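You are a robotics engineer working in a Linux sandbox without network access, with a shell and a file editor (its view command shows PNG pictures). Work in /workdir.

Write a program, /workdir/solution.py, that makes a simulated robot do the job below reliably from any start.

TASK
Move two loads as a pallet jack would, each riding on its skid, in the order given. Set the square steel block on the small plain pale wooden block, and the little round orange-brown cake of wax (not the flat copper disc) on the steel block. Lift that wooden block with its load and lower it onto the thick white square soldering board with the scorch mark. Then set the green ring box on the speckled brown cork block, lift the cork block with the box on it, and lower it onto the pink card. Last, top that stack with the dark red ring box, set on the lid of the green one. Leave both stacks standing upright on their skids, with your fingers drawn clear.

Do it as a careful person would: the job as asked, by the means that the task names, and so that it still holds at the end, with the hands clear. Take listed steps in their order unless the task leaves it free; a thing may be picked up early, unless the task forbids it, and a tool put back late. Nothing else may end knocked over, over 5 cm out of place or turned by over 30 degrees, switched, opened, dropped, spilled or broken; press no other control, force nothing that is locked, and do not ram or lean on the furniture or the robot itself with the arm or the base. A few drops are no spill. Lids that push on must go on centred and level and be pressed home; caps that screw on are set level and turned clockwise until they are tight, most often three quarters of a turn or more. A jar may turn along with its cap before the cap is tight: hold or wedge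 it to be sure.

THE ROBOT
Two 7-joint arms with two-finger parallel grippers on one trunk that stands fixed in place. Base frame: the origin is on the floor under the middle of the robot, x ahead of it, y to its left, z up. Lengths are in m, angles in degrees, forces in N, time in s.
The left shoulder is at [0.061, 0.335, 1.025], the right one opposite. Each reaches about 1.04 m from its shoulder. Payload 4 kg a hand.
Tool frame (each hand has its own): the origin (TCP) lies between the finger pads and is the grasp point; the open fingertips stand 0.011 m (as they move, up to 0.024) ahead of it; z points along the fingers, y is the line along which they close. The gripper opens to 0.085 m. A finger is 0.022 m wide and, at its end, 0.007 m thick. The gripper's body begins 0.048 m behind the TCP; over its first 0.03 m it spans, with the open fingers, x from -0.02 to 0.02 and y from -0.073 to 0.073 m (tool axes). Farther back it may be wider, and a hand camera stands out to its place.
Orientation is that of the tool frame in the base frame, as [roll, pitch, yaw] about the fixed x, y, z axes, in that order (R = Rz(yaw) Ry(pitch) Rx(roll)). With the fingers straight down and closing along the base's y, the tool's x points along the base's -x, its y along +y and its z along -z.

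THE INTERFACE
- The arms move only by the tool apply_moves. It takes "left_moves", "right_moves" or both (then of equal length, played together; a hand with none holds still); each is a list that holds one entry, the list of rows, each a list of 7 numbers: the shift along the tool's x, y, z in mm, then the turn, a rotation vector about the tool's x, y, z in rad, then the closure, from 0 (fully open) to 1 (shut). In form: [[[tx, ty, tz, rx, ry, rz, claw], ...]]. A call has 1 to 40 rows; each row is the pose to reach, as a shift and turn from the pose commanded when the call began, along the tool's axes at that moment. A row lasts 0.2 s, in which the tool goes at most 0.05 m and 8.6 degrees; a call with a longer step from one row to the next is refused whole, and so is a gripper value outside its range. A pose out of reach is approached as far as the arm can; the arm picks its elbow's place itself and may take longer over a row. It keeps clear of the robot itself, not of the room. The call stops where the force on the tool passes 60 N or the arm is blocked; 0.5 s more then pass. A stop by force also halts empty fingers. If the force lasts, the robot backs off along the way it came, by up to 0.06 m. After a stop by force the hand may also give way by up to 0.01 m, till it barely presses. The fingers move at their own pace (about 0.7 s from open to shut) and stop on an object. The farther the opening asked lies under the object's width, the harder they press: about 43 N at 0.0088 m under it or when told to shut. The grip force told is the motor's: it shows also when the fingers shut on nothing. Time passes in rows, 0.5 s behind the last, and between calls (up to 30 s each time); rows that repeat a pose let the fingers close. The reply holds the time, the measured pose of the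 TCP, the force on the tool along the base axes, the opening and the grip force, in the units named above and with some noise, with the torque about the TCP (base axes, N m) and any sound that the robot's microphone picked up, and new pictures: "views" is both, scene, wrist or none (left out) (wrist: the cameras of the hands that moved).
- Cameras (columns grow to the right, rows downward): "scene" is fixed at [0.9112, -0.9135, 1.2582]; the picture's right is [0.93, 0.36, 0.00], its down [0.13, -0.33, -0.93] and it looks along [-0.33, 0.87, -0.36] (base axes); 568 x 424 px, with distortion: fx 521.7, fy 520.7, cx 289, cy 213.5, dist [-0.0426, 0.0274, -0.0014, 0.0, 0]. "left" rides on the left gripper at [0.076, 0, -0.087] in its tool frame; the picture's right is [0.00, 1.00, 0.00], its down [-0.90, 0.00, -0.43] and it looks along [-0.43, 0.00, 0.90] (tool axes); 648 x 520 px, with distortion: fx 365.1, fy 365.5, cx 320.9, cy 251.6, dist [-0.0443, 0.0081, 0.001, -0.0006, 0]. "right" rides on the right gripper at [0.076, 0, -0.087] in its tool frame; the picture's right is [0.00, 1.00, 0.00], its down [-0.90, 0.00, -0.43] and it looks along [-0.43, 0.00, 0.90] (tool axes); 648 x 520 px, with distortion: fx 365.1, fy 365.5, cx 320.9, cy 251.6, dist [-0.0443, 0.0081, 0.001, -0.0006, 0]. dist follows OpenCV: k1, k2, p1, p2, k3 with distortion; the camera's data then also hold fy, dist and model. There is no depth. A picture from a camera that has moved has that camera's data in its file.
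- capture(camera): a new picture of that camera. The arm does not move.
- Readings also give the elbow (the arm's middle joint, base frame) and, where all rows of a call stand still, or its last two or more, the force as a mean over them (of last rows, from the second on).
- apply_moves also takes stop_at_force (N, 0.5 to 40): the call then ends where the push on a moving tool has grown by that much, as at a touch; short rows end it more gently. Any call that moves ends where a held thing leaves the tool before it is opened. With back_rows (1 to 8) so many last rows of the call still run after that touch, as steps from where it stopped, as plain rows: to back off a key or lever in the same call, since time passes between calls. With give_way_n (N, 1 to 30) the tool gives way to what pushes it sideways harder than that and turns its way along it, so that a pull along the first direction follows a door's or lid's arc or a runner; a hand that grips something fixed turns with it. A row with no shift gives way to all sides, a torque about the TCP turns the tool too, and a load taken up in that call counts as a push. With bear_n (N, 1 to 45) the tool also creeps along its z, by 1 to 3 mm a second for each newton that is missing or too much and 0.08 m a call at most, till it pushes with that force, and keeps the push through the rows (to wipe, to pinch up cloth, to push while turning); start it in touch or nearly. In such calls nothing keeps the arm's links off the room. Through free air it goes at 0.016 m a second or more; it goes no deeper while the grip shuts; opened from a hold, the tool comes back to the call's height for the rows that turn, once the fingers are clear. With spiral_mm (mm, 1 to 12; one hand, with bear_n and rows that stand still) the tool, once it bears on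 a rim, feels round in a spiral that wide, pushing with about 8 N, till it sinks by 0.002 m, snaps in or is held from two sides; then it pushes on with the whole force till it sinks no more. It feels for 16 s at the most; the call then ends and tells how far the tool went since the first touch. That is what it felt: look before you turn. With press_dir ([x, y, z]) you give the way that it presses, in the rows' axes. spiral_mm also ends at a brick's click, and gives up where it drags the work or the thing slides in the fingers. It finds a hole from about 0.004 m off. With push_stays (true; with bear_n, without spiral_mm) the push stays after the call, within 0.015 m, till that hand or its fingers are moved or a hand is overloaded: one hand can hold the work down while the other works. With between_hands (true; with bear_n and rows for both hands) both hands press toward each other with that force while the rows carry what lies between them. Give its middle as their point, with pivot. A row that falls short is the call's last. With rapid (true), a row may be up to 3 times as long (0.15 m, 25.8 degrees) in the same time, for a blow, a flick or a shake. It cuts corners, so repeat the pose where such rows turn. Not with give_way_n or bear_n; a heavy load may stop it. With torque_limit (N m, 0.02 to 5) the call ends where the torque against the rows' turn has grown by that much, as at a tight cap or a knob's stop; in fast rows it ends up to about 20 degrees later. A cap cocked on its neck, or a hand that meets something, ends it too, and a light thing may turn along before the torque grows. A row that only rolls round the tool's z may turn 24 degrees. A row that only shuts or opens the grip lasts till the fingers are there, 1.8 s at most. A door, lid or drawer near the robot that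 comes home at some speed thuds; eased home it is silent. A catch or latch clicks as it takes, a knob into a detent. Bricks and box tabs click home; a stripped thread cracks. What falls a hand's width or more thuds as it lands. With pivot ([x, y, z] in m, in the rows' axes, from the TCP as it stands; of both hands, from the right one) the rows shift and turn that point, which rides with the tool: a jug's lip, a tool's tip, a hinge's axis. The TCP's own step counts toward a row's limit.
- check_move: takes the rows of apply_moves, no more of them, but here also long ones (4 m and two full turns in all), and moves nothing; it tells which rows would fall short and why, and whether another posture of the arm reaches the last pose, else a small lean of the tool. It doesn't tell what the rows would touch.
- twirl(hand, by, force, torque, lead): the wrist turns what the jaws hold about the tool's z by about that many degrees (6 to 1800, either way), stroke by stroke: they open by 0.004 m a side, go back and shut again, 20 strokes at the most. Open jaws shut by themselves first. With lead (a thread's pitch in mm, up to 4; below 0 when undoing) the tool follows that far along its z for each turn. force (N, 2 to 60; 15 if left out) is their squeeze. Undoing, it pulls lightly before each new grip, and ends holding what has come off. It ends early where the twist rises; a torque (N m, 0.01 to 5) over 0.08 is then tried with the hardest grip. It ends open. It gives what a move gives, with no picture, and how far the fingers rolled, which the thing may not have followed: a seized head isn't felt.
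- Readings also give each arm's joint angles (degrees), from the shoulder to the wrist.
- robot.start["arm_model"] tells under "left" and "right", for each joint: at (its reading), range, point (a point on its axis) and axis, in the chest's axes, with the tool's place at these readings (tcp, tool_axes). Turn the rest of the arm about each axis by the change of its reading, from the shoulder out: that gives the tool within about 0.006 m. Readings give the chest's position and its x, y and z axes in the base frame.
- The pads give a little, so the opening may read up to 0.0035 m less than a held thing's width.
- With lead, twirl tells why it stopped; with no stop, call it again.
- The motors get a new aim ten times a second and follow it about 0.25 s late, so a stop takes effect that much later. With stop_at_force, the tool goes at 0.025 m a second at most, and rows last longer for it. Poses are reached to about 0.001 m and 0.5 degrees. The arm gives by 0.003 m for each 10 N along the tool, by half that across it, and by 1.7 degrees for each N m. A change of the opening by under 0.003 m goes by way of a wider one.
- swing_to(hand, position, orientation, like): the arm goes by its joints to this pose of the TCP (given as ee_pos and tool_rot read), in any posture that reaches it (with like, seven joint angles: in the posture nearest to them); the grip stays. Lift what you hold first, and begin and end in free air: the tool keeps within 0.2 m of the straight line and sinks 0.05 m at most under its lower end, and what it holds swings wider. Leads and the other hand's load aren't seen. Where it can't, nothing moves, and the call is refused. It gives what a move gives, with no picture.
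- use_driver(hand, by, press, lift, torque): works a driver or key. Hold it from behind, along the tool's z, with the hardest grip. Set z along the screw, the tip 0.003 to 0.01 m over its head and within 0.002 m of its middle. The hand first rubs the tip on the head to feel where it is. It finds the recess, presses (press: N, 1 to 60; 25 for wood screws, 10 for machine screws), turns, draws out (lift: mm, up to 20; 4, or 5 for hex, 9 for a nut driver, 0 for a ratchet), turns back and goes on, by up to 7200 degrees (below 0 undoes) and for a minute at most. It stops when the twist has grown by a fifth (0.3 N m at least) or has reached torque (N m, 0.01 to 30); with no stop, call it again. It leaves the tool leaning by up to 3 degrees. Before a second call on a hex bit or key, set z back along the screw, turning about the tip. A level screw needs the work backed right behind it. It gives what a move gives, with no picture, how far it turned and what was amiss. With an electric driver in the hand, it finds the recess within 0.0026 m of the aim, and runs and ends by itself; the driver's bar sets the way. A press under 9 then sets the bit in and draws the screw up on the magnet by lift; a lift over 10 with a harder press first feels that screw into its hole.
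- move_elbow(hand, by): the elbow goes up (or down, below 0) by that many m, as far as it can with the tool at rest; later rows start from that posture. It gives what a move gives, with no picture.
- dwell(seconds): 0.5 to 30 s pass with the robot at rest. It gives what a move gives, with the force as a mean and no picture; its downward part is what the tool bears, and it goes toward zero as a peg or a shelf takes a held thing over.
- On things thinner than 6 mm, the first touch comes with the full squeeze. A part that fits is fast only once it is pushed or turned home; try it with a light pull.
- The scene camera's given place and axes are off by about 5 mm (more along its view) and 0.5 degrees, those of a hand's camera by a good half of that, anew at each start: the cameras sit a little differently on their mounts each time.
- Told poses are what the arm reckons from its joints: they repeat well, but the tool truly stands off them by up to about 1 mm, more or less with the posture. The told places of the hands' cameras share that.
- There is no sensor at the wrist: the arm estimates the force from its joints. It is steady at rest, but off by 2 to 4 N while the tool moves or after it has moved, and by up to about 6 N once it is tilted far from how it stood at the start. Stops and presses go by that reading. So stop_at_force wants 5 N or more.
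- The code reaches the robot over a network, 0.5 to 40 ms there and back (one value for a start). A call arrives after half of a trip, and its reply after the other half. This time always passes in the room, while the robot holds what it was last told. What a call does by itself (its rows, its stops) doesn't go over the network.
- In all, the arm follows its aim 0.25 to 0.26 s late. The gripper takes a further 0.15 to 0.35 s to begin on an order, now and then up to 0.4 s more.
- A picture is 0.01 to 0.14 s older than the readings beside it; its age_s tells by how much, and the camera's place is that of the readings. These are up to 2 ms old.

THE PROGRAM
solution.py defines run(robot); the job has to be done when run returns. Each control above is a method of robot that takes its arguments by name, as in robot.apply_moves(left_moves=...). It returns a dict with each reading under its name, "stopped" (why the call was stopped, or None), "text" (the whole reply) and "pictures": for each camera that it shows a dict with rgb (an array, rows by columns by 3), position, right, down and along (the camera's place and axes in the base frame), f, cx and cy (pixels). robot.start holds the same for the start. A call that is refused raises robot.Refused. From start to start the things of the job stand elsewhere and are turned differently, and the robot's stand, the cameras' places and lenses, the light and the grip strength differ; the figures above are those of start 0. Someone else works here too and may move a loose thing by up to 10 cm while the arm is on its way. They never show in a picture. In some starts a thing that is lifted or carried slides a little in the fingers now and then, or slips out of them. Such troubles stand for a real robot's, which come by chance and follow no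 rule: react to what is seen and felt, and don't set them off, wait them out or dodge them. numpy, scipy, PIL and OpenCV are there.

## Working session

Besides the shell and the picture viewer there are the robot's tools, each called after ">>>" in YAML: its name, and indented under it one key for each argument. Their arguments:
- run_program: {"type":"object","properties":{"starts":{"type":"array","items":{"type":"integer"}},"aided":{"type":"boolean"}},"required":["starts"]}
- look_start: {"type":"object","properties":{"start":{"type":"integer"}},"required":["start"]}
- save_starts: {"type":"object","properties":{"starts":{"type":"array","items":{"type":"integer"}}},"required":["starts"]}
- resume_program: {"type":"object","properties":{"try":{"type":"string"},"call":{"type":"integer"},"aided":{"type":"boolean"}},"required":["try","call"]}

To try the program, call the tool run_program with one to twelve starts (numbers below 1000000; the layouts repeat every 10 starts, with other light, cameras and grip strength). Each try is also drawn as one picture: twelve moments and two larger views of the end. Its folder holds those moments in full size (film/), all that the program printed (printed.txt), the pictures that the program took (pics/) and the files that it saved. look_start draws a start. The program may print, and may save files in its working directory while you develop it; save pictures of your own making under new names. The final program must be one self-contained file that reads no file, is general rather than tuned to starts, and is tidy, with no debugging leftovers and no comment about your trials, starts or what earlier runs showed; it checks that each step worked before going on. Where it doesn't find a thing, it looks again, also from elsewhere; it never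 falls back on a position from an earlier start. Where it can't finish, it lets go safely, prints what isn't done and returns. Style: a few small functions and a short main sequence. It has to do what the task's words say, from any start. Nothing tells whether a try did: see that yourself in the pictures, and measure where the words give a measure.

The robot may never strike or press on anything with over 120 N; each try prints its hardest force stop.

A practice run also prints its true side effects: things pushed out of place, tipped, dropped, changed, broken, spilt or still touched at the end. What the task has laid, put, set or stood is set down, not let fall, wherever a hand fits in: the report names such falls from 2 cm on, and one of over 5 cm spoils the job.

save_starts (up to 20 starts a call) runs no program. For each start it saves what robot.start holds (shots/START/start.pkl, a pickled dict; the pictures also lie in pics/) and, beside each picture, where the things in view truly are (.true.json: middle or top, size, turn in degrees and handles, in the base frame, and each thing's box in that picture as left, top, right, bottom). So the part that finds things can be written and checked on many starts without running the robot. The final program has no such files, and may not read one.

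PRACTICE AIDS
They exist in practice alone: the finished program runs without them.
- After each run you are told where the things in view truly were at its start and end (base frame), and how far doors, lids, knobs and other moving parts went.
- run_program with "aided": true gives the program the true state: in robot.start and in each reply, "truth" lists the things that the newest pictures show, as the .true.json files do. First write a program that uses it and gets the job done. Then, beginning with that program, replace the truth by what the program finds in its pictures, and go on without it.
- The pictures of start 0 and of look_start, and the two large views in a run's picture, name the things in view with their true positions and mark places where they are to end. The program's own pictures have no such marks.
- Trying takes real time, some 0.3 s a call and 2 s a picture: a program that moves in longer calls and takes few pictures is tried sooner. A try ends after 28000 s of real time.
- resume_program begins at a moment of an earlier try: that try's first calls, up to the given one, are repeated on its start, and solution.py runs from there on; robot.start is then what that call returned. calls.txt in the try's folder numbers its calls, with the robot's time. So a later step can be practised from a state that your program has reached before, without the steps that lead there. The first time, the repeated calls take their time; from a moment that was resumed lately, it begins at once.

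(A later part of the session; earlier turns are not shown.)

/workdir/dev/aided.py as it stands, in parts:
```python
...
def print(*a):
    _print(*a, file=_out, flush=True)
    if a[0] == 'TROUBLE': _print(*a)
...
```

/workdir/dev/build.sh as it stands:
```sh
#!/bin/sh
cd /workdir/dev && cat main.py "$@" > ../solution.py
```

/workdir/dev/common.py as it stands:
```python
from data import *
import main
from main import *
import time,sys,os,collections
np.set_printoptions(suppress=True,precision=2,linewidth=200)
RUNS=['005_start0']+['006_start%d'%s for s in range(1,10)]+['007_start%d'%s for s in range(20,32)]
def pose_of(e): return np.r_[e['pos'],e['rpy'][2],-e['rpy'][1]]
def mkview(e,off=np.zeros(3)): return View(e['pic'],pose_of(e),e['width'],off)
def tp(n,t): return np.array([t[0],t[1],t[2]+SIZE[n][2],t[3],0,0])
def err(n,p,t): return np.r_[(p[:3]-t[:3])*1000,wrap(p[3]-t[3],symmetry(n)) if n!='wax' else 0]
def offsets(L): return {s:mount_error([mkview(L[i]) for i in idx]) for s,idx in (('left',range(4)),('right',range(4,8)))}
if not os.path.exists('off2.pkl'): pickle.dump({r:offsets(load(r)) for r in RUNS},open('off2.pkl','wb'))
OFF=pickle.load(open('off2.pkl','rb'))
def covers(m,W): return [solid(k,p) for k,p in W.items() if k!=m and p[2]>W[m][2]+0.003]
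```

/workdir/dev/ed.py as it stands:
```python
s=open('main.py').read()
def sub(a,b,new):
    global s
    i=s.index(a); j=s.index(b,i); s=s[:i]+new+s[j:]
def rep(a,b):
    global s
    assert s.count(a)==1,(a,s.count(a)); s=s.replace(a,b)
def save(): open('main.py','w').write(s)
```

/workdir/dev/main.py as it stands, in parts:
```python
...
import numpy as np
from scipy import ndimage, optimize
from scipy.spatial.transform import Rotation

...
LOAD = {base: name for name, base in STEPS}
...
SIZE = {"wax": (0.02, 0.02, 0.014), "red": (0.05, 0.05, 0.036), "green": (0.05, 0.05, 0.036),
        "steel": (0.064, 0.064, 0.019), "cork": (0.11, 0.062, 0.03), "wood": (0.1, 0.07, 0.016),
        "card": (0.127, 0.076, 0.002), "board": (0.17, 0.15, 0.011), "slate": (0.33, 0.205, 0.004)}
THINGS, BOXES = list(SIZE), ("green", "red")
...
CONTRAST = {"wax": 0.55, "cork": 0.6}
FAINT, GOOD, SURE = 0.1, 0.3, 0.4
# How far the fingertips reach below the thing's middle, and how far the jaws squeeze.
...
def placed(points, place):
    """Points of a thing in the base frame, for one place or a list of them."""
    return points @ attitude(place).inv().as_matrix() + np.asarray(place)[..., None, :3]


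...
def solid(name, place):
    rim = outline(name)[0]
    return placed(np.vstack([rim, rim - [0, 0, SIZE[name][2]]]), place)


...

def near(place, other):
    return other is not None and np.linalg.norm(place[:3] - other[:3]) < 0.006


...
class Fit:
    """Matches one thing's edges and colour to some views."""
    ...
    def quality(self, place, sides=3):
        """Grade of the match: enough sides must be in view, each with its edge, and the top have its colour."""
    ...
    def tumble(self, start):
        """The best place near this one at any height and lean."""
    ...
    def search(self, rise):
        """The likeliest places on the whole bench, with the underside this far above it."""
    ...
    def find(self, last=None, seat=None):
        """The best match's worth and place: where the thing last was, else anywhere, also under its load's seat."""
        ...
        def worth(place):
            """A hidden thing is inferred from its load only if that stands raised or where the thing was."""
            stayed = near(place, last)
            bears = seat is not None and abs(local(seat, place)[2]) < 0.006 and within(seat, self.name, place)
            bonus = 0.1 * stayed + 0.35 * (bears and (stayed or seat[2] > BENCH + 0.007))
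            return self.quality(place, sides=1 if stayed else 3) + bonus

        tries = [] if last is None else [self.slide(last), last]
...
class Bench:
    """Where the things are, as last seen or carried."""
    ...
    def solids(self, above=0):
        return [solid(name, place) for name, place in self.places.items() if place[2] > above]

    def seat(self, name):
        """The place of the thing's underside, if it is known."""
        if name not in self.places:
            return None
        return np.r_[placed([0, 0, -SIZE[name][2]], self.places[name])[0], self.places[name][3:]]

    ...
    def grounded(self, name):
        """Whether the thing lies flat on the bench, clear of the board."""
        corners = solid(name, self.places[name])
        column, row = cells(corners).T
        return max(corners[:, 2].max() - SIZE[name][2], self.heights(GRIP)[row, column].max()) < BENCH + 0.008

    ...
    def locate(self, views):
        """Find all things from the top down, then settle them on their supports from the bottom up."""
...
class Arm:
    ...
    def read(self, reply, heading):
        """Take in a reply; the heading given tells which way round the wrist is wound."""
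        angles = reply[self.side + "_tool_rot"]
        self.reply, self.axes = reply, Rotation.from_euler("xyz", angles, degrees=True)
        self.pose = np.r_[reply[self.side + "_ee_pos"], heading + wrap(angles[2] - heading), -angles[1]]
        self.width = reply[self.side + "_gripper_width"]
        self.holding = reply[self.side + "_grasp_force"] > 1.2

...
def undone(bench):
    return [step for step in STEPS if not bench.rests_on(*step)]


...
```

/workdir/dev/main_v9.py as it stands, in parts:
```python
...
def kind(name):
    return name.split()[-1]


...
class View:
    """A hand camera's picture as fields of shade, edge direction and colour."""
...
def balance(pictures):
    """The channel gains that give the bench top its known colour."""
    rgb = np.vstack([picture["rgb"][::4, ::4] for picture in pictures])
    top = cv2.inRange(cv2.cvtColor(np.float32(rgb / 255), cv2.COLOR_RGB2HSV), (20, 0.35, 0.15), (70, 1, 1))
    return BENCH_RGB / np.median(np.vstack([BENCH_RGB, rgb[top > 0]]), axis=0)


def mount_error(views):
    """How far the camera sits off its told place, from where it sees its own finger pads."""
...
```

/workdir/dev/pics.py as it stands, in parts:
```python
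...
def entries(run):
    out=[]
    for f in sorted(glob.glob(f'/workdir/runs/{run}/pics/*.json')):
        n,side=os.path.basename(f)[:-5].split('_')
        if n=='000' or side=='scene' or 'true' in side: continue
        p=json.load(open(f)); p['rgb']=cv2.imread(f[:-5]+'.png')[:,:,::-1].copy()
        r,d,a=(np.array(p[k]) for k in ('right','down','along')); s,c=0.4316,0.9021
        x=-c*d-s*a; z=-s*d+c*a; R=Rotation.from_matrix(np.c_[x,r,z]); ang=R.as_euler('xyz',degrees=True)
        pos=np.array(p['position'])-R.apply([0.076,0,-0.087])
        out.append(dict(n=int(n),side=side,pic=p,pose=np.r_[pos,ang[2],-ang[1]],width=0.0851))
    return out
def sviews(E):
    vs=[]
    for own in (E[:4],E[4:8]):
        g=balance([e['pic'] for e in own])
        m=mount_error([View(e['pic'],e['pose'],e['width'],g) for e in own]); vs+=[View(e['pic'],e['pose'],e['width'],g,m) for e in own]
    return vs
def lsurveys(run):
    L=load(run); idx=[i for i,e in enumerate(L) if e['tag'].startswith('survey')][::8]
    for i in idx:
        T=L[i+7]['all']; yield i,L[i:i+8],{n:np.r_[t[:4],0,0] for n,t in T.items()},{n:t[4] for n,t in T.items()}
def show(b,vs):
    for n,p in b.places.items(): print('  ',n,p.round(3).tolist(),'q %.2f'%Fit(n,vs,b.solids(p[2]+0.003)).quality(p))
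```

View /workdir/runs/038_start712/film.png

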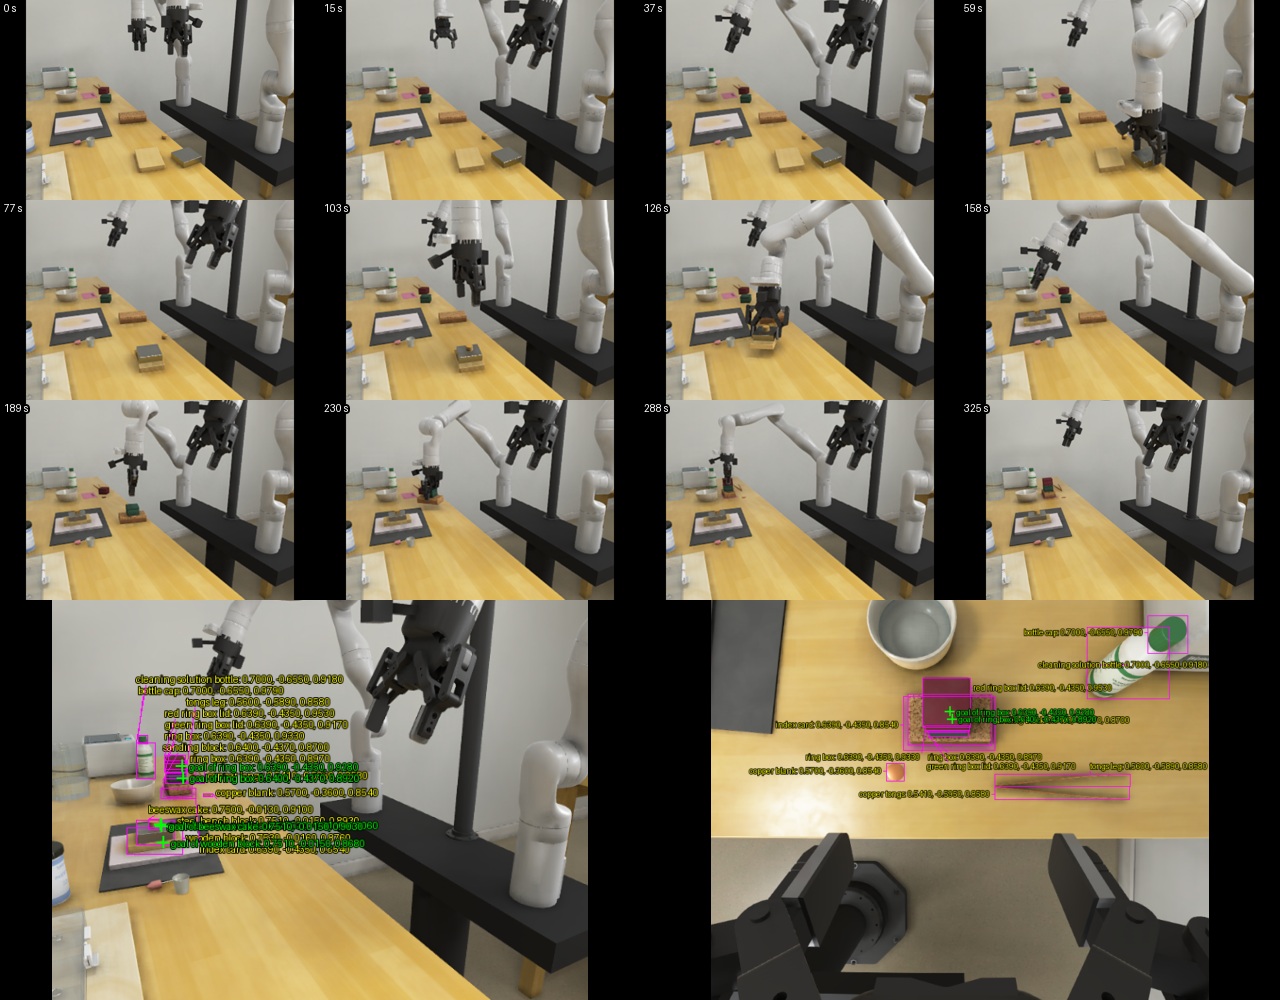

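View /workdir/runs/038_start703/film.png

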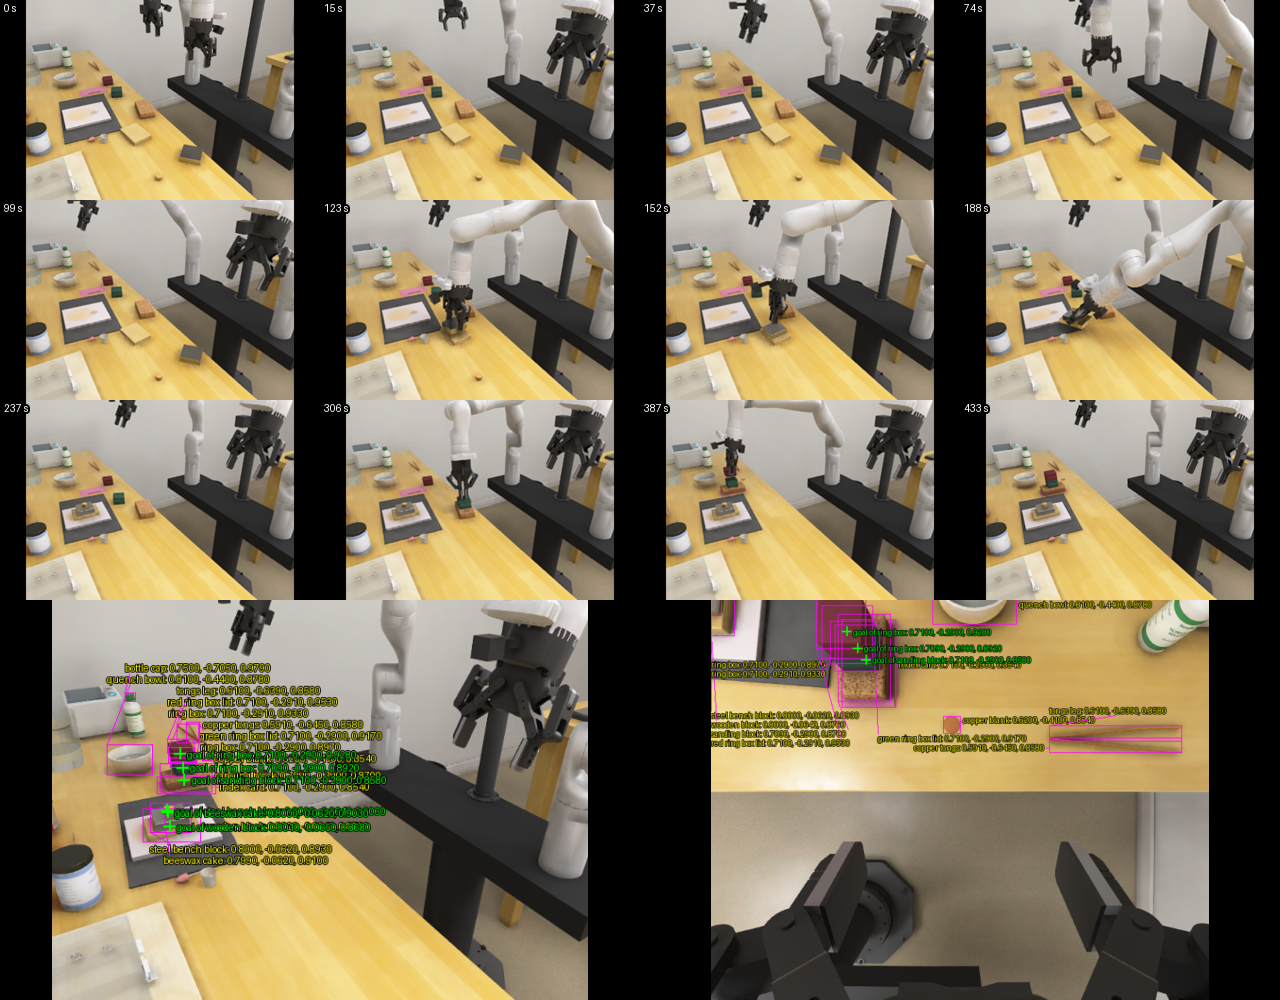

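```bash
cd /workdir/dev; cat > t58.py <<'EOF'
from pics import *
E=entries('038_start703')
print([(e['n'],e['side'][0]) for e in E])
vs=sviews(E[:8]); b=Bench(); b.locate(vs); show(b,vs)
print('grounded',b.grounded('wood'), undone(b))
ims=[cv2.resize(e['pic']['rgb'][:,:,::-1],None,fx=.6,fy=.6) for e in E[:12]]
cv2.imwrite('m703.png',np.vstack([np.hstack(ims[i:i+4]) for i in (0,4,8)]))
EOF
python t58.py; head -40 ../runs/038_start703/calls.txt
```

```text
[(10, 'l'), (13, 'l'), (15, 'l'), (18, 'l'), (20, 'r'), (23, 'r'), (25, 'r'), (28, 'r'), (33, 'l'), (37, 'l'), (39, 'l'), (42, 'l'), (44, 'l'), (47, 'r'), (49, 'r'), (52, 'r'), (54, 'r'), (58, 'l'), (60, 'l'), (63, 'l'), (68, 'l'), (75, 'l'), (80, 'l'), (82, 'l'), (84, 'l'), (89, 'l'), (98, 'l'), (103, 'l'), (105, 'l'), (107, 'l'), (115, 'l'), (122, 'l'), (126, 'r'), (128, 'r'), (133, 'l'), (135, 'l'), (137, 'l'), (140, 'l'), (142, 'r'), (144, 'r'), (146, 'r'), (148, 'r'), (152, 'r'), (154, 'r'), (156, 'r'), (161, 'r'), (172, 'r'), (176, 'r'), (178, 'r'), (181, 'r'), (188, 'r'), (195, 'r'), (199, 'r'), (201, 'r'), (203, 'r'), (208, 'r'), (220, 'r'), (223, 'l'), (225, 'l'), (227, 'l'), (229, 'l'), (231, 'r'), (233, 'r'), (236, 'r'), (238, 'r')]
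   wax [0.71, 0.368, 0.867, 0.0, 0.0, 0.0] q 0.82
   red [0.615, -0.338, 0.889, 77.594, 0.0, 0.0] q 0.67
   green [0.622, -0.184, 0.889, 69.781, 0.0, 0.0] q 0.60
   steel [0.577, 0.343, 0.872, 43.633, 0.0, 0.0] q 0.59
   cork [0.58, 0.022, 0.883, 75.795, 0.0, 0.0] q 0.58
   wood [0.683, 0.151, 0.869, 97.188, 0.0, 0.0] q 0.40
   card [0.71, -0.289, 0.855, 0.172, 0.0, 0.0] q 0.79
   board [0.8, -0.064, 0.868, 175.965, 0.0, 0.0] q 0.60
   slate [0.791, -0.078, 0.857, 84.536, 0.0, 0.0] q 0.61
grounded True [('steel', 'wood'), ('wax', 'steel'), ('wood', 'board'), ('green', 'cork'), ('cork', 'card'), ('red', 'green')]
1 5.2 s apply_moves
2 10.3 s apply_moves
3 15.4 s apply_moves
4 20.6 s apply_moves
5 23.5 s apply_moves
6 23.5 s capture
7 25.7 s apply_moves
8 25.7 s capture
9 28.6 s apply_moves
10 28.7 s capture
11 30.8 s apply_moves
12 30.9 s capture
13 34.7 s apply_moves
14 34.8 s capture
15 36.9 s apply_moves
16 37.0 s capture
17 39.9 s apply_moves
18 39.9 s capture
19 42.1 s apply_moves
20 42.1 s capture
21 68.5 s check_move
22 74.2 s apply_moves
23 74.2 s capture
24 80.1 s apply_moves
25 82.8 s apply_moves
26 82.8 s capture
27 85.0 s apply_moves
28 85.0 s capture
29 88.0 s apply_moves
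30 88.0 s capture
31 90.2 s apply_moves
32 90.2 s capture
33 93.9 s apply_moves
34 94.0 s capture
35 96.1 s apply_moves
36 96.2 s capture
37 99.1 s apply_moves
38 99.1 s capture
39 101.3 s apply_moves
40 101.3 s capture
```

View /workdir/dev/m703.png

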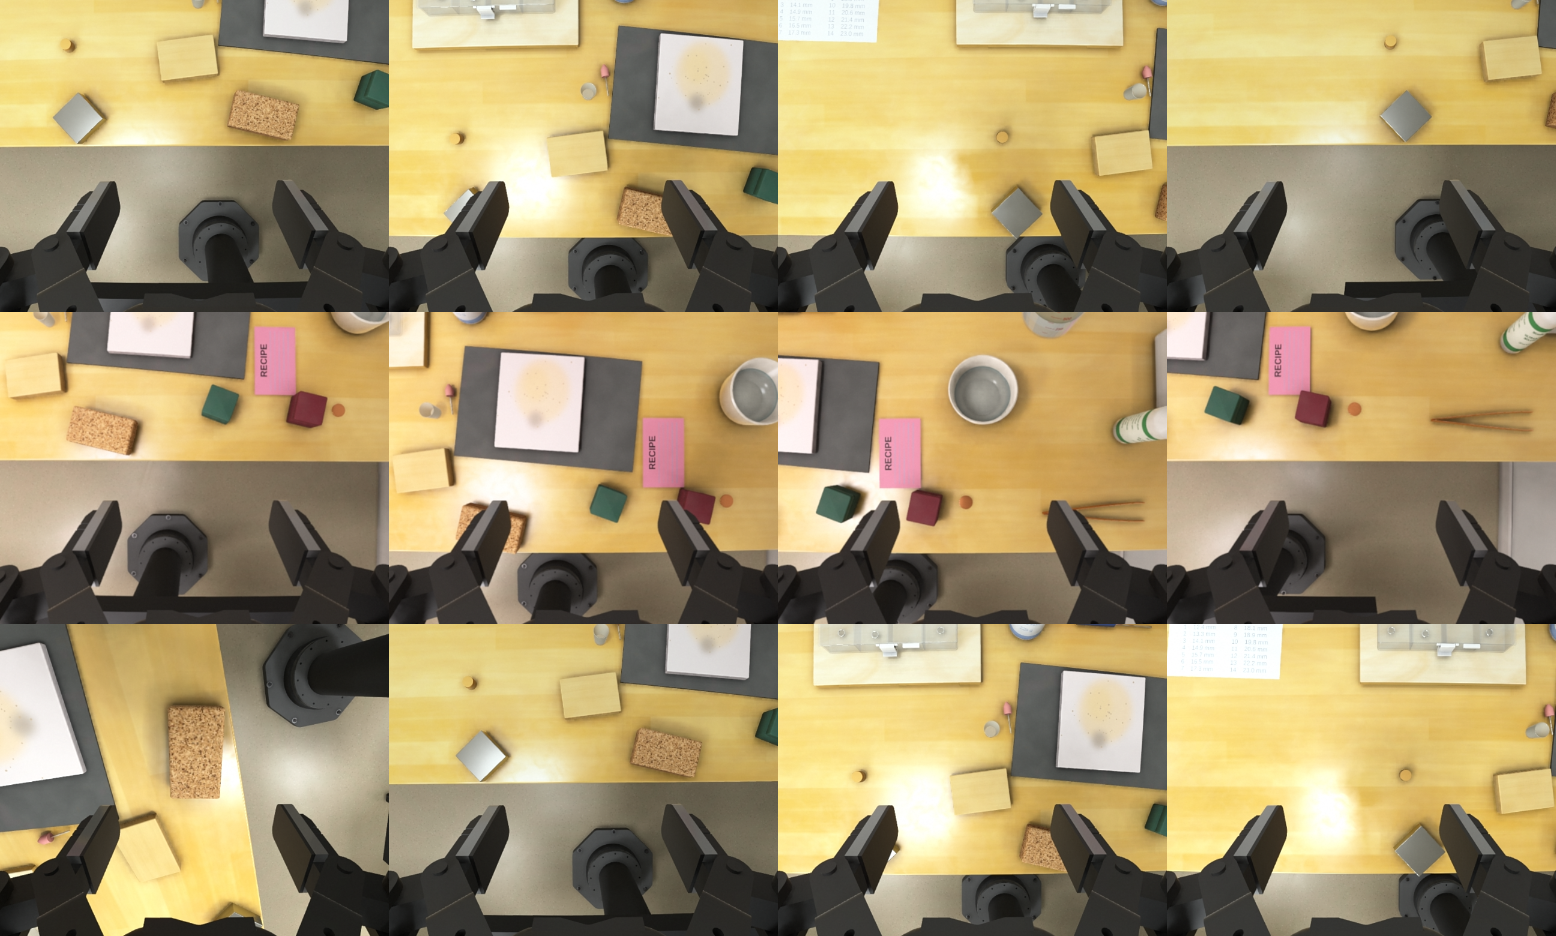

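```bash
cd /workdir/dev; cat > t59.py <<'EOF'
from pics import *
np.set_printoptions(precision=4)
E=entries('038_start703')
for e in E[:10]: print(e['n'],e['side'],e['pose'].round(4))
vs=sviews(E[:8]); b=Bench()
for name in THINGS:
    f=Fit(name,vs,b.solids()); w,p=f.find(None,b.seat(LOAD.get(name)))
    print(name,round(w,3),p.round(3).tolist())
    if name=='wood':
        for lv in np.arange(0,0.075,0.007):
            print('   ',round(lv,3),[(q.round(3).tolist()[:4],round(f.quality(q),2)) for q in f.search(lv)])
        t=f.tumble(p); print('tumble',t.round(3).tolist(),f.quality(t))
    if w>GOOD: b.places[name]=p
print([v.eye-e['pic']['position'] for v,e in zip(vs[::4],E[::4])])
EOF
python t59.py; ls ../runs/038_start703
```

```text
10 left [ 0.4915  0.1404  1.1392  0.0651 25.2875]
13 left [ 0.6614  0.1408  1.1391  0.0352 25.0125]
15 left [ 0.6603  0.4214  1.1404  0.0661 25.0526]
18 left [ 0.4912  0.4207  1.1394  0.0611 25.0985]
20 right [ 0.4893 -0.1399  1.14    0.2715 25.1615]
23 right [ 0.6604 -0.1405  1.1408 -0.2192 25.1442]
25 right [ 0.6613 -0.4197  1.139  -0.3036 25.0753]
28 right [ 0.4908 -0.4199  1.1401  0.1832 25.1098]
33 left [   0.5775    0.0162    1.0321 -102.4595    5.2209]
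37 left [ 0.5154  0.1654  1.14   -0.1393 25.2704]
wax 0.823 [0.71, 0.369, 0.867, 0.0, 0.0, 0.0]
red 0.67 [0.615, -0.338, 0.889, 77.812, 0.0, 0.0]
green 0.597 [0.622, -0.184, 0.889, 69.781, 0.0, 0.0]
steel 0.589 [0.577, 0.343, 0.872, 43.804, 0.0, 0.0]
cork 0.585 [0.58, 0.021, 0.883, 75.795, 0.0, 0.0]
wood 0.402 [0.683, 0.152, 0.869, 96.859, 0.0, 0.0]
    0.0 [([0.683, 0.152, 0.869, 96.859], np.float64(0.4)), ([0.49, -0.623, 0.869, 90.0], np.float64(0.21)), ([0.475, -0.637, 0.869, 0.0], np.float64(0.21))]
    0.007 [([0.682, 0.155, 0.876, 96.641], np.float64(0.33)), ([0.49, -0.618, 0.876, 90.0], np.float64(0.21)), ([0.475, -0.632, 0.876, -0.109], np.float64(0.22))]
    0.014 [([0.489, -0.613, 0.883, 90.109], np.float64(0.21)), ([0.475, -0.627, 0.883, -0.109], np.float64(0.2)), ([0.679, 0.147, 0.883, 94.562], np.float64(0.17))]
    0.021 [([0.489, -0.609, 0.89, 90.109], np.float64(0.2)), ([0.475, -0.623, 0.89, -0.109], np.float64(0.2)), ([0.578, 0.015, 0.89, 76.422], np.float64(0.42))]
    0.028 [([0.475, -0.618, 0.897, 0.0], np.float64(0.22)), ([0.489, -0.604, 0.897, 90.109], np.float64(0.2)), ([0.801, -0.315, 0.897, 89.672], np.float64(0.22))]
    0.035 [([0.475, -0.614, 0.904, -0.109], np.float64(0.21)), ([0.489, -0.6, 0.904, 90.109], np.float64(0.19)), ([0.58, 0.02, 0.904, 76.094], np.float64(0.15))]
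    0.042 [([0.489, -0.596, 0.911, 90.109], np.float64(0.19)), ([0.475, -0.609, 0.911, -0.109], np.float64(0.19)), ([0.584, 0.02, 0.911, 70.547], np.float64(0.1))]
    0.049 [([0.489, -0.591, 0.918, 90.109], np.float64(0.2)), ([0.475, -0.605, 0.918, -0.109], np.float64(0.21)), ([0.865, 0.501, 0.918, 90.438], np.float64(0.13))]
    0.056 [([0.489, -0.586, 0.925, 90.109], np.float64(0.17)), ([0.475, -0.6, 0.925, -0.109], np.float64(0.2)), ([0.522, -0.603, 0.925, 175.875], np.float64(0.11))]
    0.063 [([0.489, -0.583, 0.932, 90.109], np.float64(0.17)), ([0.474, -0.595, 0.932, 0.0], np.float64(0.2)), ([0.794, 0.202, 0.932, 89.453], np.float64(0.09))]
    0.07 [([0.49, -0.577, 0.939, 89.891], np.float64(0.2)), ([0.475, -0.591, 0.939, -0.328], np.float64(0.19)), ([0.836, -0.645, 0.939, -0.109], np.float64(0.13))]
tumble [0.683, 0.152, 0.872, 96.841, 0.277, -0.312] 0.4633495474879914
card 0.795 [0.71, -0.289, 0.855, 0.172, 0.0, 0.0]
board 0.448 [0.802, -0.064, 0.864, 175.708, 0.0, 0.0]
slate 0.604 [0.792, -0.078, 0.857, 84.503, 0.0, 0.0]
[array([-0.0031,  0.0019, -0.0018]), array([0.0015, 0.0015, 0.0029])]
calls.txt
film
film.png
pics
printed.txt
solution.py
```

```bash
cd /workdir/dev; nproc; ls ../runs | wc -l; ls ../runs | cut -c1-3 | uniq -c | tr '\n' ' '; cat > t60.py <<'EOF'
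from pics import *
from multiprocessing import Pool
cv2.setNumThreads(1)
def first8(run):
    import json
    fs=[f for f in sorted(glob.glob(f'/workdir/runs/{run}/pics/*.json')) if not os.path.basename(f).startswith('000') and 'true' not in f and 'scene' not in f][:8]
    return [os.path.basename(f)[:-5].split('_')[1] for f in fs]==['left']*4+['right']*4
def one(run):
    try:
        E=entries(run)[:8]; vs=sviews(E); b=Bench(); out=[]
        for name in THINGS:
            f=Fit(name,vs,b.solids()); w,p=f.find(None,b.seat(LOAD.get(name)))
            if name in ('wood','steel','cork','wax','green','red'):
                c=[(f.quality(q),q) for lv in np.arange(0,0.075,0.007) for q in f.search(lv)] if name in('wood','steel','cork') and w<0.5 else []
                c=[x for x in c if np.linalg.norm(x[1][:2]-p[:2])>0.03]
                m=max(c,key=lambda x:x[0]) if c else None
                on=[n for n in b.places if m is not None and np.linalg.norm(b.places[n][:2]-m[1][:2])<0.03]
                out.append('%s %.2f'%(name,w)+(' [%.2f %s z%.3f]'%(m[0],on,m[1][2]) if m else ''))
            if w>GOOD: b.places[name]=p
        return run+' '+' | '.join(out)
    except Exception as e: return run+' ERR '+repr(e)
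runs=[r for r in sorted(os.listdir('/workdir/runs')) if r[:3]>='020' and first8(r)]
seen={}
for r in runs: seen[r.split('start')[1]]=r
with Pool(os.cpu_count()) as p:
    for o in p.imap(one,list(seen.values())): print(o,flush=True)
EOF
timeout 570 python t60.py > o60.txt; wc -l o60.txt; grep -c '\[' o60.txt; grep '\[\|ERR' o60.txt | cut -c1-190
```

```text
2
143
      1 002       1 003       1 004       1 005       9 006      12 007       1 008       2 009       8 010       4 011       2 012       4 013       3 014      10 015       8 021      10 022      12 023       1 024       1 025       8 026       1 027       1 028       1 029       1 030       1 031       1 032      10 033       1 034       1 035       4 036      10 037      12 038 50 o60.txt
16
021_start252 wax 0.72 | red 0.61 | green 0.64 | steel 0.49 [0.22 [] z0.921] | cork 0.70 | wood 0.72
036_start270 wax 0.51 | red 0.59 | green 0.47 | steel 0.61 | cork 0.57 | wood 0.46 [0.21 [] z0.883]
022_start302 wax 0.60 | red 0.63 | green 0.61 | steel 0.42 [0.31 [] z0.879] | cork 0.57 | wood 0.50 [0.27 [] z0.897]
022_start304 wax 0.79 | red 0.52 | green 0.46 | steel 0.51 | cork 0.53 | wood 0.46 [0.22 [] z0.897]
022_start309 wax 0.52 | red 0.65 | green 0.57 | steel 0.55 | cork 0.53 | wood 0.49 [0.21 [] z0.918]
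023_start10319 wax 0.54 | red 0.57 | green 0.54 | steel 0.56 | cork 0.48 [0.13 [] z0.890] | wood 0.46 [0.21 [] z0.890]
023_start4313 wax 0.82 | red 0.54 | green 0.54 | steel 0.62 | cork 0.48 [0.03 [] z0.932] | wood 0.58
023_start5314 wax 0.73 | red 0.52 | green 0.46 | steel 0.53 | cork 0.48 [0.20 ['green'] z0.883] | wood 0.47 [0.22 [] z0.897]
023_start7316 wax 0.63 | red 0.46 | green 0.44 | steel 0.53 | cork 0.48 [0.05 [] z0.883] | wood 0.55
026_start400 wax 0.78 | red 0.67 | green 0.50 | steel 0.62 | cork 0.62 | wood 0.49 [0.22 [] z0.876]
026_start401 wax 0.65 | red 0.53 | green 0.67 | steel 0.48 [0.18 [] z0.886] | cork 0.52 | wood 0.55
028_start404 wax 0.92 | red 0.62 | green 0.53 | steel 0.50 | cork 0.61 | wood 0.49 [0.27 [] z0.939]
033_start503 wax 0.88 | red 0.61 | green 0.54 | steel 0.65 | cork 0.49 [0.06 [] z0.946] | wood 0.57
033_start505 wax 0.77 | red 0.68 | green 0.58 | steel 0.57 | cork 0.78 | wood 0.50 [0.26 ['cork'] z0.890]
033_start508 wax 0.58 | red 0.51 | green 0.45 | steel 0.48 [0.24 [] z0.942] | cork 0.48 [0.20 [] z0.883] | wood 0.53
033_start509 wax 0.49 | red 0.45 | green 0.61 | steel 0.64 | cork 0.54 | wood 0.50 [0.19 [] z0.883]
```

```bash
cd /workdir/dev; cat > e96.py <<'EOF'
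from ed import *
rep("from scipy import ndimage, optimize\n", "from scipy import ndimage, optimize, spatial\n")
rep('''def near(place, other):''', '''def intrudes(name, place, corners):
    """Whether the thing's middle or underside would lie well inside another solid."""
    faces = spatial.ConvexHull(corners).equations
    core = placed(np.outer([0.5, 1], [0, 0, -SIZE[name][2]]), place)
    return (core @ faces[:, :3].T + faces[:, 3] < -0.006).all(1).any()


def near(place, other):''')
rep('''            return self.quality(place, sides=1 if stayed else 3) + bonus
''', '''            clash = any(intrudes(self.name, place, cover) for cover in self.covers)
            return self.quality(place, sides=1 if stayed else 3) + bonus - 0.2 * clash
''')
save()
EOF
python e96.py; cat > t61.py <<'EOF'
from pics import *
import main, importlib
E=entries('038_start703'); vs=sviews(E[:8])
for f in ('main_v9.py','main.py'):
    g={}; exec(open(f).read().replace("0.1, 0.3, 0.4","0.1, 0.3, 0.45"),g)
    b=g['Bench'](); b.locate(vs); print(f,{n:p.round(3).tolist() for n,p in b.places.items() if n in('wood','cork')})
EOF
python t61.py
```

```text
main_v9.py {'cork': [0.58, 0.022, 0.883, 75.597, 0.0, 0.0], 'wood': [0.579, 0.016, 0.899, 77.516, 0.0, 0.0]}
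main.py {'cork': [0.58, 0.022, 0.883, 75.795, 0.0, 0.0], 'wood': [0.683, 0.152, 0.869, 97.06, 0.0, 0.0]}
```

```bash
cd /workdir/dev; cat t54.py; echo ----; cat t55.py; echo ----; cat r1.txt; echo ----; cat r2.txt; echo; cat data.py; ls ../runs/*/*.pkl | head -80 | cut -d/ -f3 | tr '\n' ' '
```

```text
from pics import *
for run in sys.argv[1:]:
    for i,S,T,tilt in list(lsurveys(run))[1:]:
        vs=[]
        for own in (S[:4],S[4:]):
            g=balance([e['pic'] for e in own]); m=mount_error([View(e['pic'],e['pose'],e['width'],g) for e in own]); vs+=[View(e['pic'],e['pose'],e['width'],g,m) for e in own]
        c=Bench(); c.front=0.5; c.places={k:p.copy() for k,p in S[0]['places'].items()}; t=time.time(); c.locate(vs)
        out=[]
        for n,p in c.places.items():
            if kind(n) in BOXES+('wax',) and kind(n) in T and (tilt[kind(n)]>3 or ' ' in n or lean(p)>3):
                tc=T[kind(n)][:3]-[0,0,SIZE[kind(n)][2]/2]
                out.append('%s xy-err %s yaw %.0f lean %.0f q %.2f true tilt %.0f'%(n,(1000*(placed([0,0,-SIZE[n][2]/2],p)[0]-tc))[:2].round().tolist(),p[3],lean(p),c.fit(n,vs).quality(p),tilt[kind(n)]))
        print(run,i,'missing',[n for n in THINGS if n not in map(kind,c.places)],out,flush=True)
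----
from pics import *
import main_v6
run='013_start53'
ims=[]
for i,S,T,tilt in list(lsurveys(run))[1:]:
    if i not in (89,101,123,135,147,155,163): continue
    for M in (main_v6,main):
        vs=[]
        for own in (S[:4],S[4:]):
            g=M.balance([e['pic'] for e in own]); m=M.mount_error([M.View(e['pic'],e['pose'],e['width'],g) for e in own]); vs+=[M.View(e['pic'],e['pose'],e['width'],g,m) for e in own]
        c=M.Bench(); c.front=0.5; c.places={k:p.copy() for k,p in S[0]['places'].items()}; c.locate(vs)
        print(i,M.__name__,[(n,p.round(3).tolist(),'q %.2f'%c.fit(n,vs).quality(p),'seam %.3f'%M.Fit(n if n.startswith('lying') else kind(n),vs).seam(p),T[kind(n)][:3].round(3).tolist(),float(tilt[kind(n)])) for n,p in c.places.items() if kind(n) in BOXES and ' ' in n],flush=True)
    if i in (101,147): ims+=[S[k]['pic']['rgb'][:,:,::-1] for k in (4,5,7)]
cv2.imwrite('m.png',np.vstack([np.hstack(ims[i:i+3]) for i in range(0,len(ims),3)]))
----
013_start53 16 missing [] ['lying wax xy-err [2.0, 0.0] yaw 96 lean 0 q 0.56 true tilt 91']
013_start53 26 missing [] ['lying wax xy-err [3.0, -1.0] yaw 98 lean 0 q 0.43 true tilt 91']
013_start53 35 missing [] ['lying wax xy-err [3.0, -1.0] yaw 95 lean 0 q 0.39 true tilt 91']
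013_start53 45 missing [] ['wax xy-err [3.0, -5.0] yaw -0 lean 0 q 0.39 true tilt 91']
013_start53 57 missing [] []
013_start53 73 missing [] ['wax xy-err [1.0, 1.0] yaw -0 lean 10 q 1.02 true tilt 10']
013_start53 89 missing [] ['lying green xy-err [0.0, -3.0] yaw 260 lean 0 q 0.33 true tilt 90']
013_start53 101 missing [] []
013_start53 123 missing [] ['upturned red xy-err [1.0, 2.0] yaw 85 lean 0 q 0.46 true tilt 180']
013_start53 135 missing [] ['lying red xy-err [7.0, 3.0] yaw 31 lean 0 q 0.57 true tilt 90']
013_start53 147 missing ['red'] []
013_start53 155 missing ['red'] []
013_start53 163 missing ['red'] []
013_start53 171 missing ['red'] []
013_start53 179 missing ['red'] []
013_start52 16 missing [] []
013_start52 32 missing [] ['wax xy-err [-1.0, 2.0] yaw 0 lean 12 q 0.93 true tilt 11']
013_start52 45 missing [] ['wax xy-err [-0.0, 2.0] yaw -0 lean 12 q 0.88 true tilt 11']
013_start52 58 missing [] ['wax xy-err [-0.0, 2.0] yaw 0 lean 12 q 1.13 true tilt 11']
013_start52 71 missing [] []
013_start52 81 missing [] []
013_start52 92 missing [] ['lying green xy-err [-4.0, -3.0] yaw 242 lean 0 q 0.40 true tilt 90']
013_start52 104 missing [] []
013_start52 121 missing [] []
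013_start52 137 missing [] ['upturned red xy-err [-2.0, 2.0] yaw 74 lean 0 q 0.59 true tilt 180']
013_start52 149 missing [] ['lying red xy-err [2.0, 6.0] yaw 60 lean 0 q 0.52 true tilt 90']
013_start52 160 missing [] ['lying red xy-err [2.0, 7.0] yaw 60 lean 0 q 0.51 true tilt 90']
013_start52 171 missing [] ['lying red xy-err [1.0, 7.0] yaw 60 lean 0 q 0.50 true tilt 90']
013_start52 183 missing [] []
013_start52 197 missing [] []
----
034_start501 12 missing [] ['lying green xy-err [-2.0, -2.0] yaw 236 lean 48 q 0.44 true tilt 43']
034_start501 24 missing [] ['lying green xy-err [-2.0, -2.0] yaw 238 lean 49 q 0.42 true tilt 43']
034_start501 35 missing [] ['lying green xy-err [-2.0, -2.0] yaw 237 lean 48 q 0.41 true tilt 43']
034_start501 54 missing [] ['lying green xy-err [-2.0, -1.0] yaw 236 lean 48 q 0.46 true tilt 43']
034_start501 63 missing [] ['lying green xy-err [-1.0, -1.0] yaw 237 lean 48 q 0.39 true tilt 43']
034_start501 72 missing [] ['lying green xy-err [-2.0, -2.0] yaw 237 lean 48 q 0.40 true tilt 43']
034_start501 81 missing [] ['lying green xy-err [-2.0, -1.0] yaw 236 lean 47 q 0.43 true tilt 43']
034_start501 93 missing [] []
034_start501 116 missing [] []
027_start403 22 missing [] []
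027_start403 34 missing [] []
027_start403 55 missing [] ['green xy-err [-1.0, 1.0] yaw 80 lean 0 q 0.31 true tilt 6']
027_start403 65 missing [] ['green xy-err [-1.0, 2.0] yaw 81 lean 0 q 0.30 true tilt 6']
027_start403 77 missing [] []
027_start403 89 missing [] []
027_start403 112 missing [] []
029_start405 11 missing [] []
029_start405 33 missing [] []
029_start405 45 missing [] []
029_start405 56 missing [] []
029_start405 84 missing [] []
021_start239 11 missing [] []
021_start239 21 missing [] []
021_start239 53 missing [] []
021_start239 72 missing [] []

import pickle,glob,cv2,numpy as np
def load(run):
    L=pickle.load(open(f'/workdir/runs/{run}/log.pkl','rb'))
    for i,e in enumerate(L): e['i']=i; e['pic']['rgb']=cv2.imdecode(e['pic']['rgb'],1)
    return L
def sheet(ims,cols,path,scale=1):
    ims=[cv2.resize(i,None,fx=scale,fy=scale,interpolation=cv2.INTER_AREA) for i in ims]
    while len(ims)%cols: ims.append(ims[0]*0)
    cv2.imwrite(path,np.vstack([np.hstack(ims[i:i+cols]) for i in range(0,len(ims),cols)])[:,:,::-1])
def label(im,t):
    im=im.copy(); cv2.putText(im,t,(8,30),0,0.9,(0,0,255),2); return im
002_start5 003_start3 004_start13 005_start0 006_start1 006_start2 006_start3 006_start4 006_start5 006_start6 006_start7 006_start8 006_start9 007_start20 007_start21 007_start22 007_start23 007_start24 007_start25 007_start26 007_start27 007_start28 007_start29 007_start30 007_start31 008_start20 010_start42 010_start43 010_start44 010_start45 010_start46 010_start47 010_start48 010_start49 011_start50 011_start51 011_start52 011_start53 012_start54 012_start55 013_start50 013_start52 013_start53 013_start54 014_start50 014_start54 014_start56 021_start105 021_start107 021_start226 021_start239 021_start247 021_start249 021_start252 021_start270 025_start0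 026_start400 026_start401 026_start402 026_start403 026_start404 026_start405 026_start407 026_start409 027_start403 028_start404 029_start405 030_start409 031_start403 032_start405 034_start501 035_start501 036_start247 036_start270 036_start500 036_start501 
```

```bash
cd /workdir/dev; cat > t62.py <<'EOF'
import os
os.environ['OMP_NUM_THREADS']=os.environ['OPENBLAS_NUM_THREADS']='1'
from pics import *
import main_v9
from multiprocessing import Pool
cv2.setNumThreads(1)
orig=main.intrudes
def one(run):
    res=[]
    try:
      for i,S,T,tilt in list(lsurveys(run))[1:]:
        hits=[]
        def spy(n,p,c):
            r=orig(n,p,c)
            if r: hits.append(n)
            return r
        main.intrudes=spy
        vs=[]
        for own in (S[:4],S[4:]):
            g=balance([e['pic'] for e in own]); m=mount_error([View(e['pic'],e['pose'],e['width'],g) for e in own]); vs+=[View(e['pic'],e['pose'],e['width'],g,m) for e in own]
        def go(M):
            c=M.Bench(); c.front=0.5; c.places={k:p.copy() for k,p in S[0]['places'].items()}; c.locate(vs); return c.places
        new=go(main); msg='no clash'
        if hits:
            old=go(main_v9)
            d=[n for n in set(new)|set(old) if n not in new or n not in old or np.linalg.norm(new[n][:3]-old[n][:3])>0.003]
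            f=lambda P,n: P[n].round(3).tolist() if n in P else None
            msg='clash %s '%sorted(set(hits))+('same' if not d else 'DIFF '+'; '.join('%s old %s new %s true %s tilt %s'%(n,f(old,n),f(new,n),f(T,kind(n)),tilt.get(kind(n))) for n in d))
        print(run,i,msg,flush=True)
    except Exception as e: print(run,'ERR',repr(e),flush=True)
runs=[r for r in sorted(os.listdir('/workdir/runs'),reverse=True) if os.path.exists(f'/workdir/runs/{r}/log.pkl') and (r[:3]>='021' or r in('013_start52','013_start53'))]
with Pool(2) as p: list(p.imap_unordered(one,runs))
print('done')
EOF
python t62.py > o62.txt 2>&1; wc -l o62.txt; grep -c 'no clash' o62.txt; grep -v 'no clash' o62.txt
```

```text
Still running in the background as job /tmp/bash_jobs.1000/901e53510c26 (pid 10581).
```

```bash
cd /workdir/dev; wc -l o62.txt; grep -c 'no clash' o62.txt; grep -v 'no clash' o62.txt; tail -2 o62.txt
```

```text
86 o62.txt
61
036_start501 10 clash ['steel'] same
035_start501 12 clash ['card', 'green', 'lying green'] same
034_start501 12 clash ['card', 'green', 'lying green'] same
035_start501 24 clash ['green', 'lying green'] same
034_start501 24 clash ['green', 'lying green'] same
035_start501 42 clash ['green', 'lying green'] same
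034_start501 35 clash ['green', 'lying green', 'steel'] same
034_start501 54 clash ['green', 'lying green'] same
027_start403 55 clash ['cork', 'green', 'lying green'] same
034_start501 63 clash ['green', 'lying green'] same
027_start403 65 clash ['green'] same
026_start409 11 clash ['steel'] same
034_start501 72 clash ['green', 'lying green'] same
026_start400 22 clash ['green', 'lying green'] same
034_start501 81 clash ['green', 'lying green'] same
021_start270 21 clash ['steel', 'wood'] same
034_start501 93 clash ['green', 'lying green'] same
021_start239 21 clash ['steel'] same
021_start247 21 clash ['wood'] same
013_start52 32 clash ['wood'] same
013_start53 73 clash ['steel'] same
013_start52 81 clash ['green', 'lying green'] same
013_start52 92 clash ['green', 'lying green'] same
013_start52 104 clash ['green', 'lying green'] same
013_start52 121 clash ['green', 'lying green'] same
013_start53 171 no clash
013_start52 137 no clash
```

```bash
cd /workdir/dev; wc -l o62.txt; grep -c DIFF o62.txt; grep 'DIFF\|ERR\|done' o62.txt; cp main.py main_v10.py; ./build.sh; cmp main.py ../solution.py && awk 'length>120' ../solution.py | wc -l; diff main_v9.py main.py; python -m pyflakes ../solution.py 2>&1 | head
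```

```text
93 o62.txt
0
done
0
10c10
< from scipy import ndimage, optimize
---
> from scipy import ndimage, optimize, spatial
125a126,132
> def intrudes(name, place, corners):
>     """Whether the thing's middle or underside would lie well inside another solid."""
>     faces = spatial.ConvexHull(corners).equations
>     core = placed(np.outer([0.5, 1], [0, 0, -SIZE[name][2]]), place)
>     return (core @ faces[:, :3].T + faces[:, 3] < -0.006).all(1).any()
> 
> 
354c361,362
<             return self.quality(place, sides=1 if stayed else 3) + bonus
---
>             clash = any(intrudes(self.name, place, cover) for cover in self.covers)
>             return self.quality(place, sides=1 if stayed else 3) + bonus - 0.2 * clash
python3.13: No module named pyflakes
```

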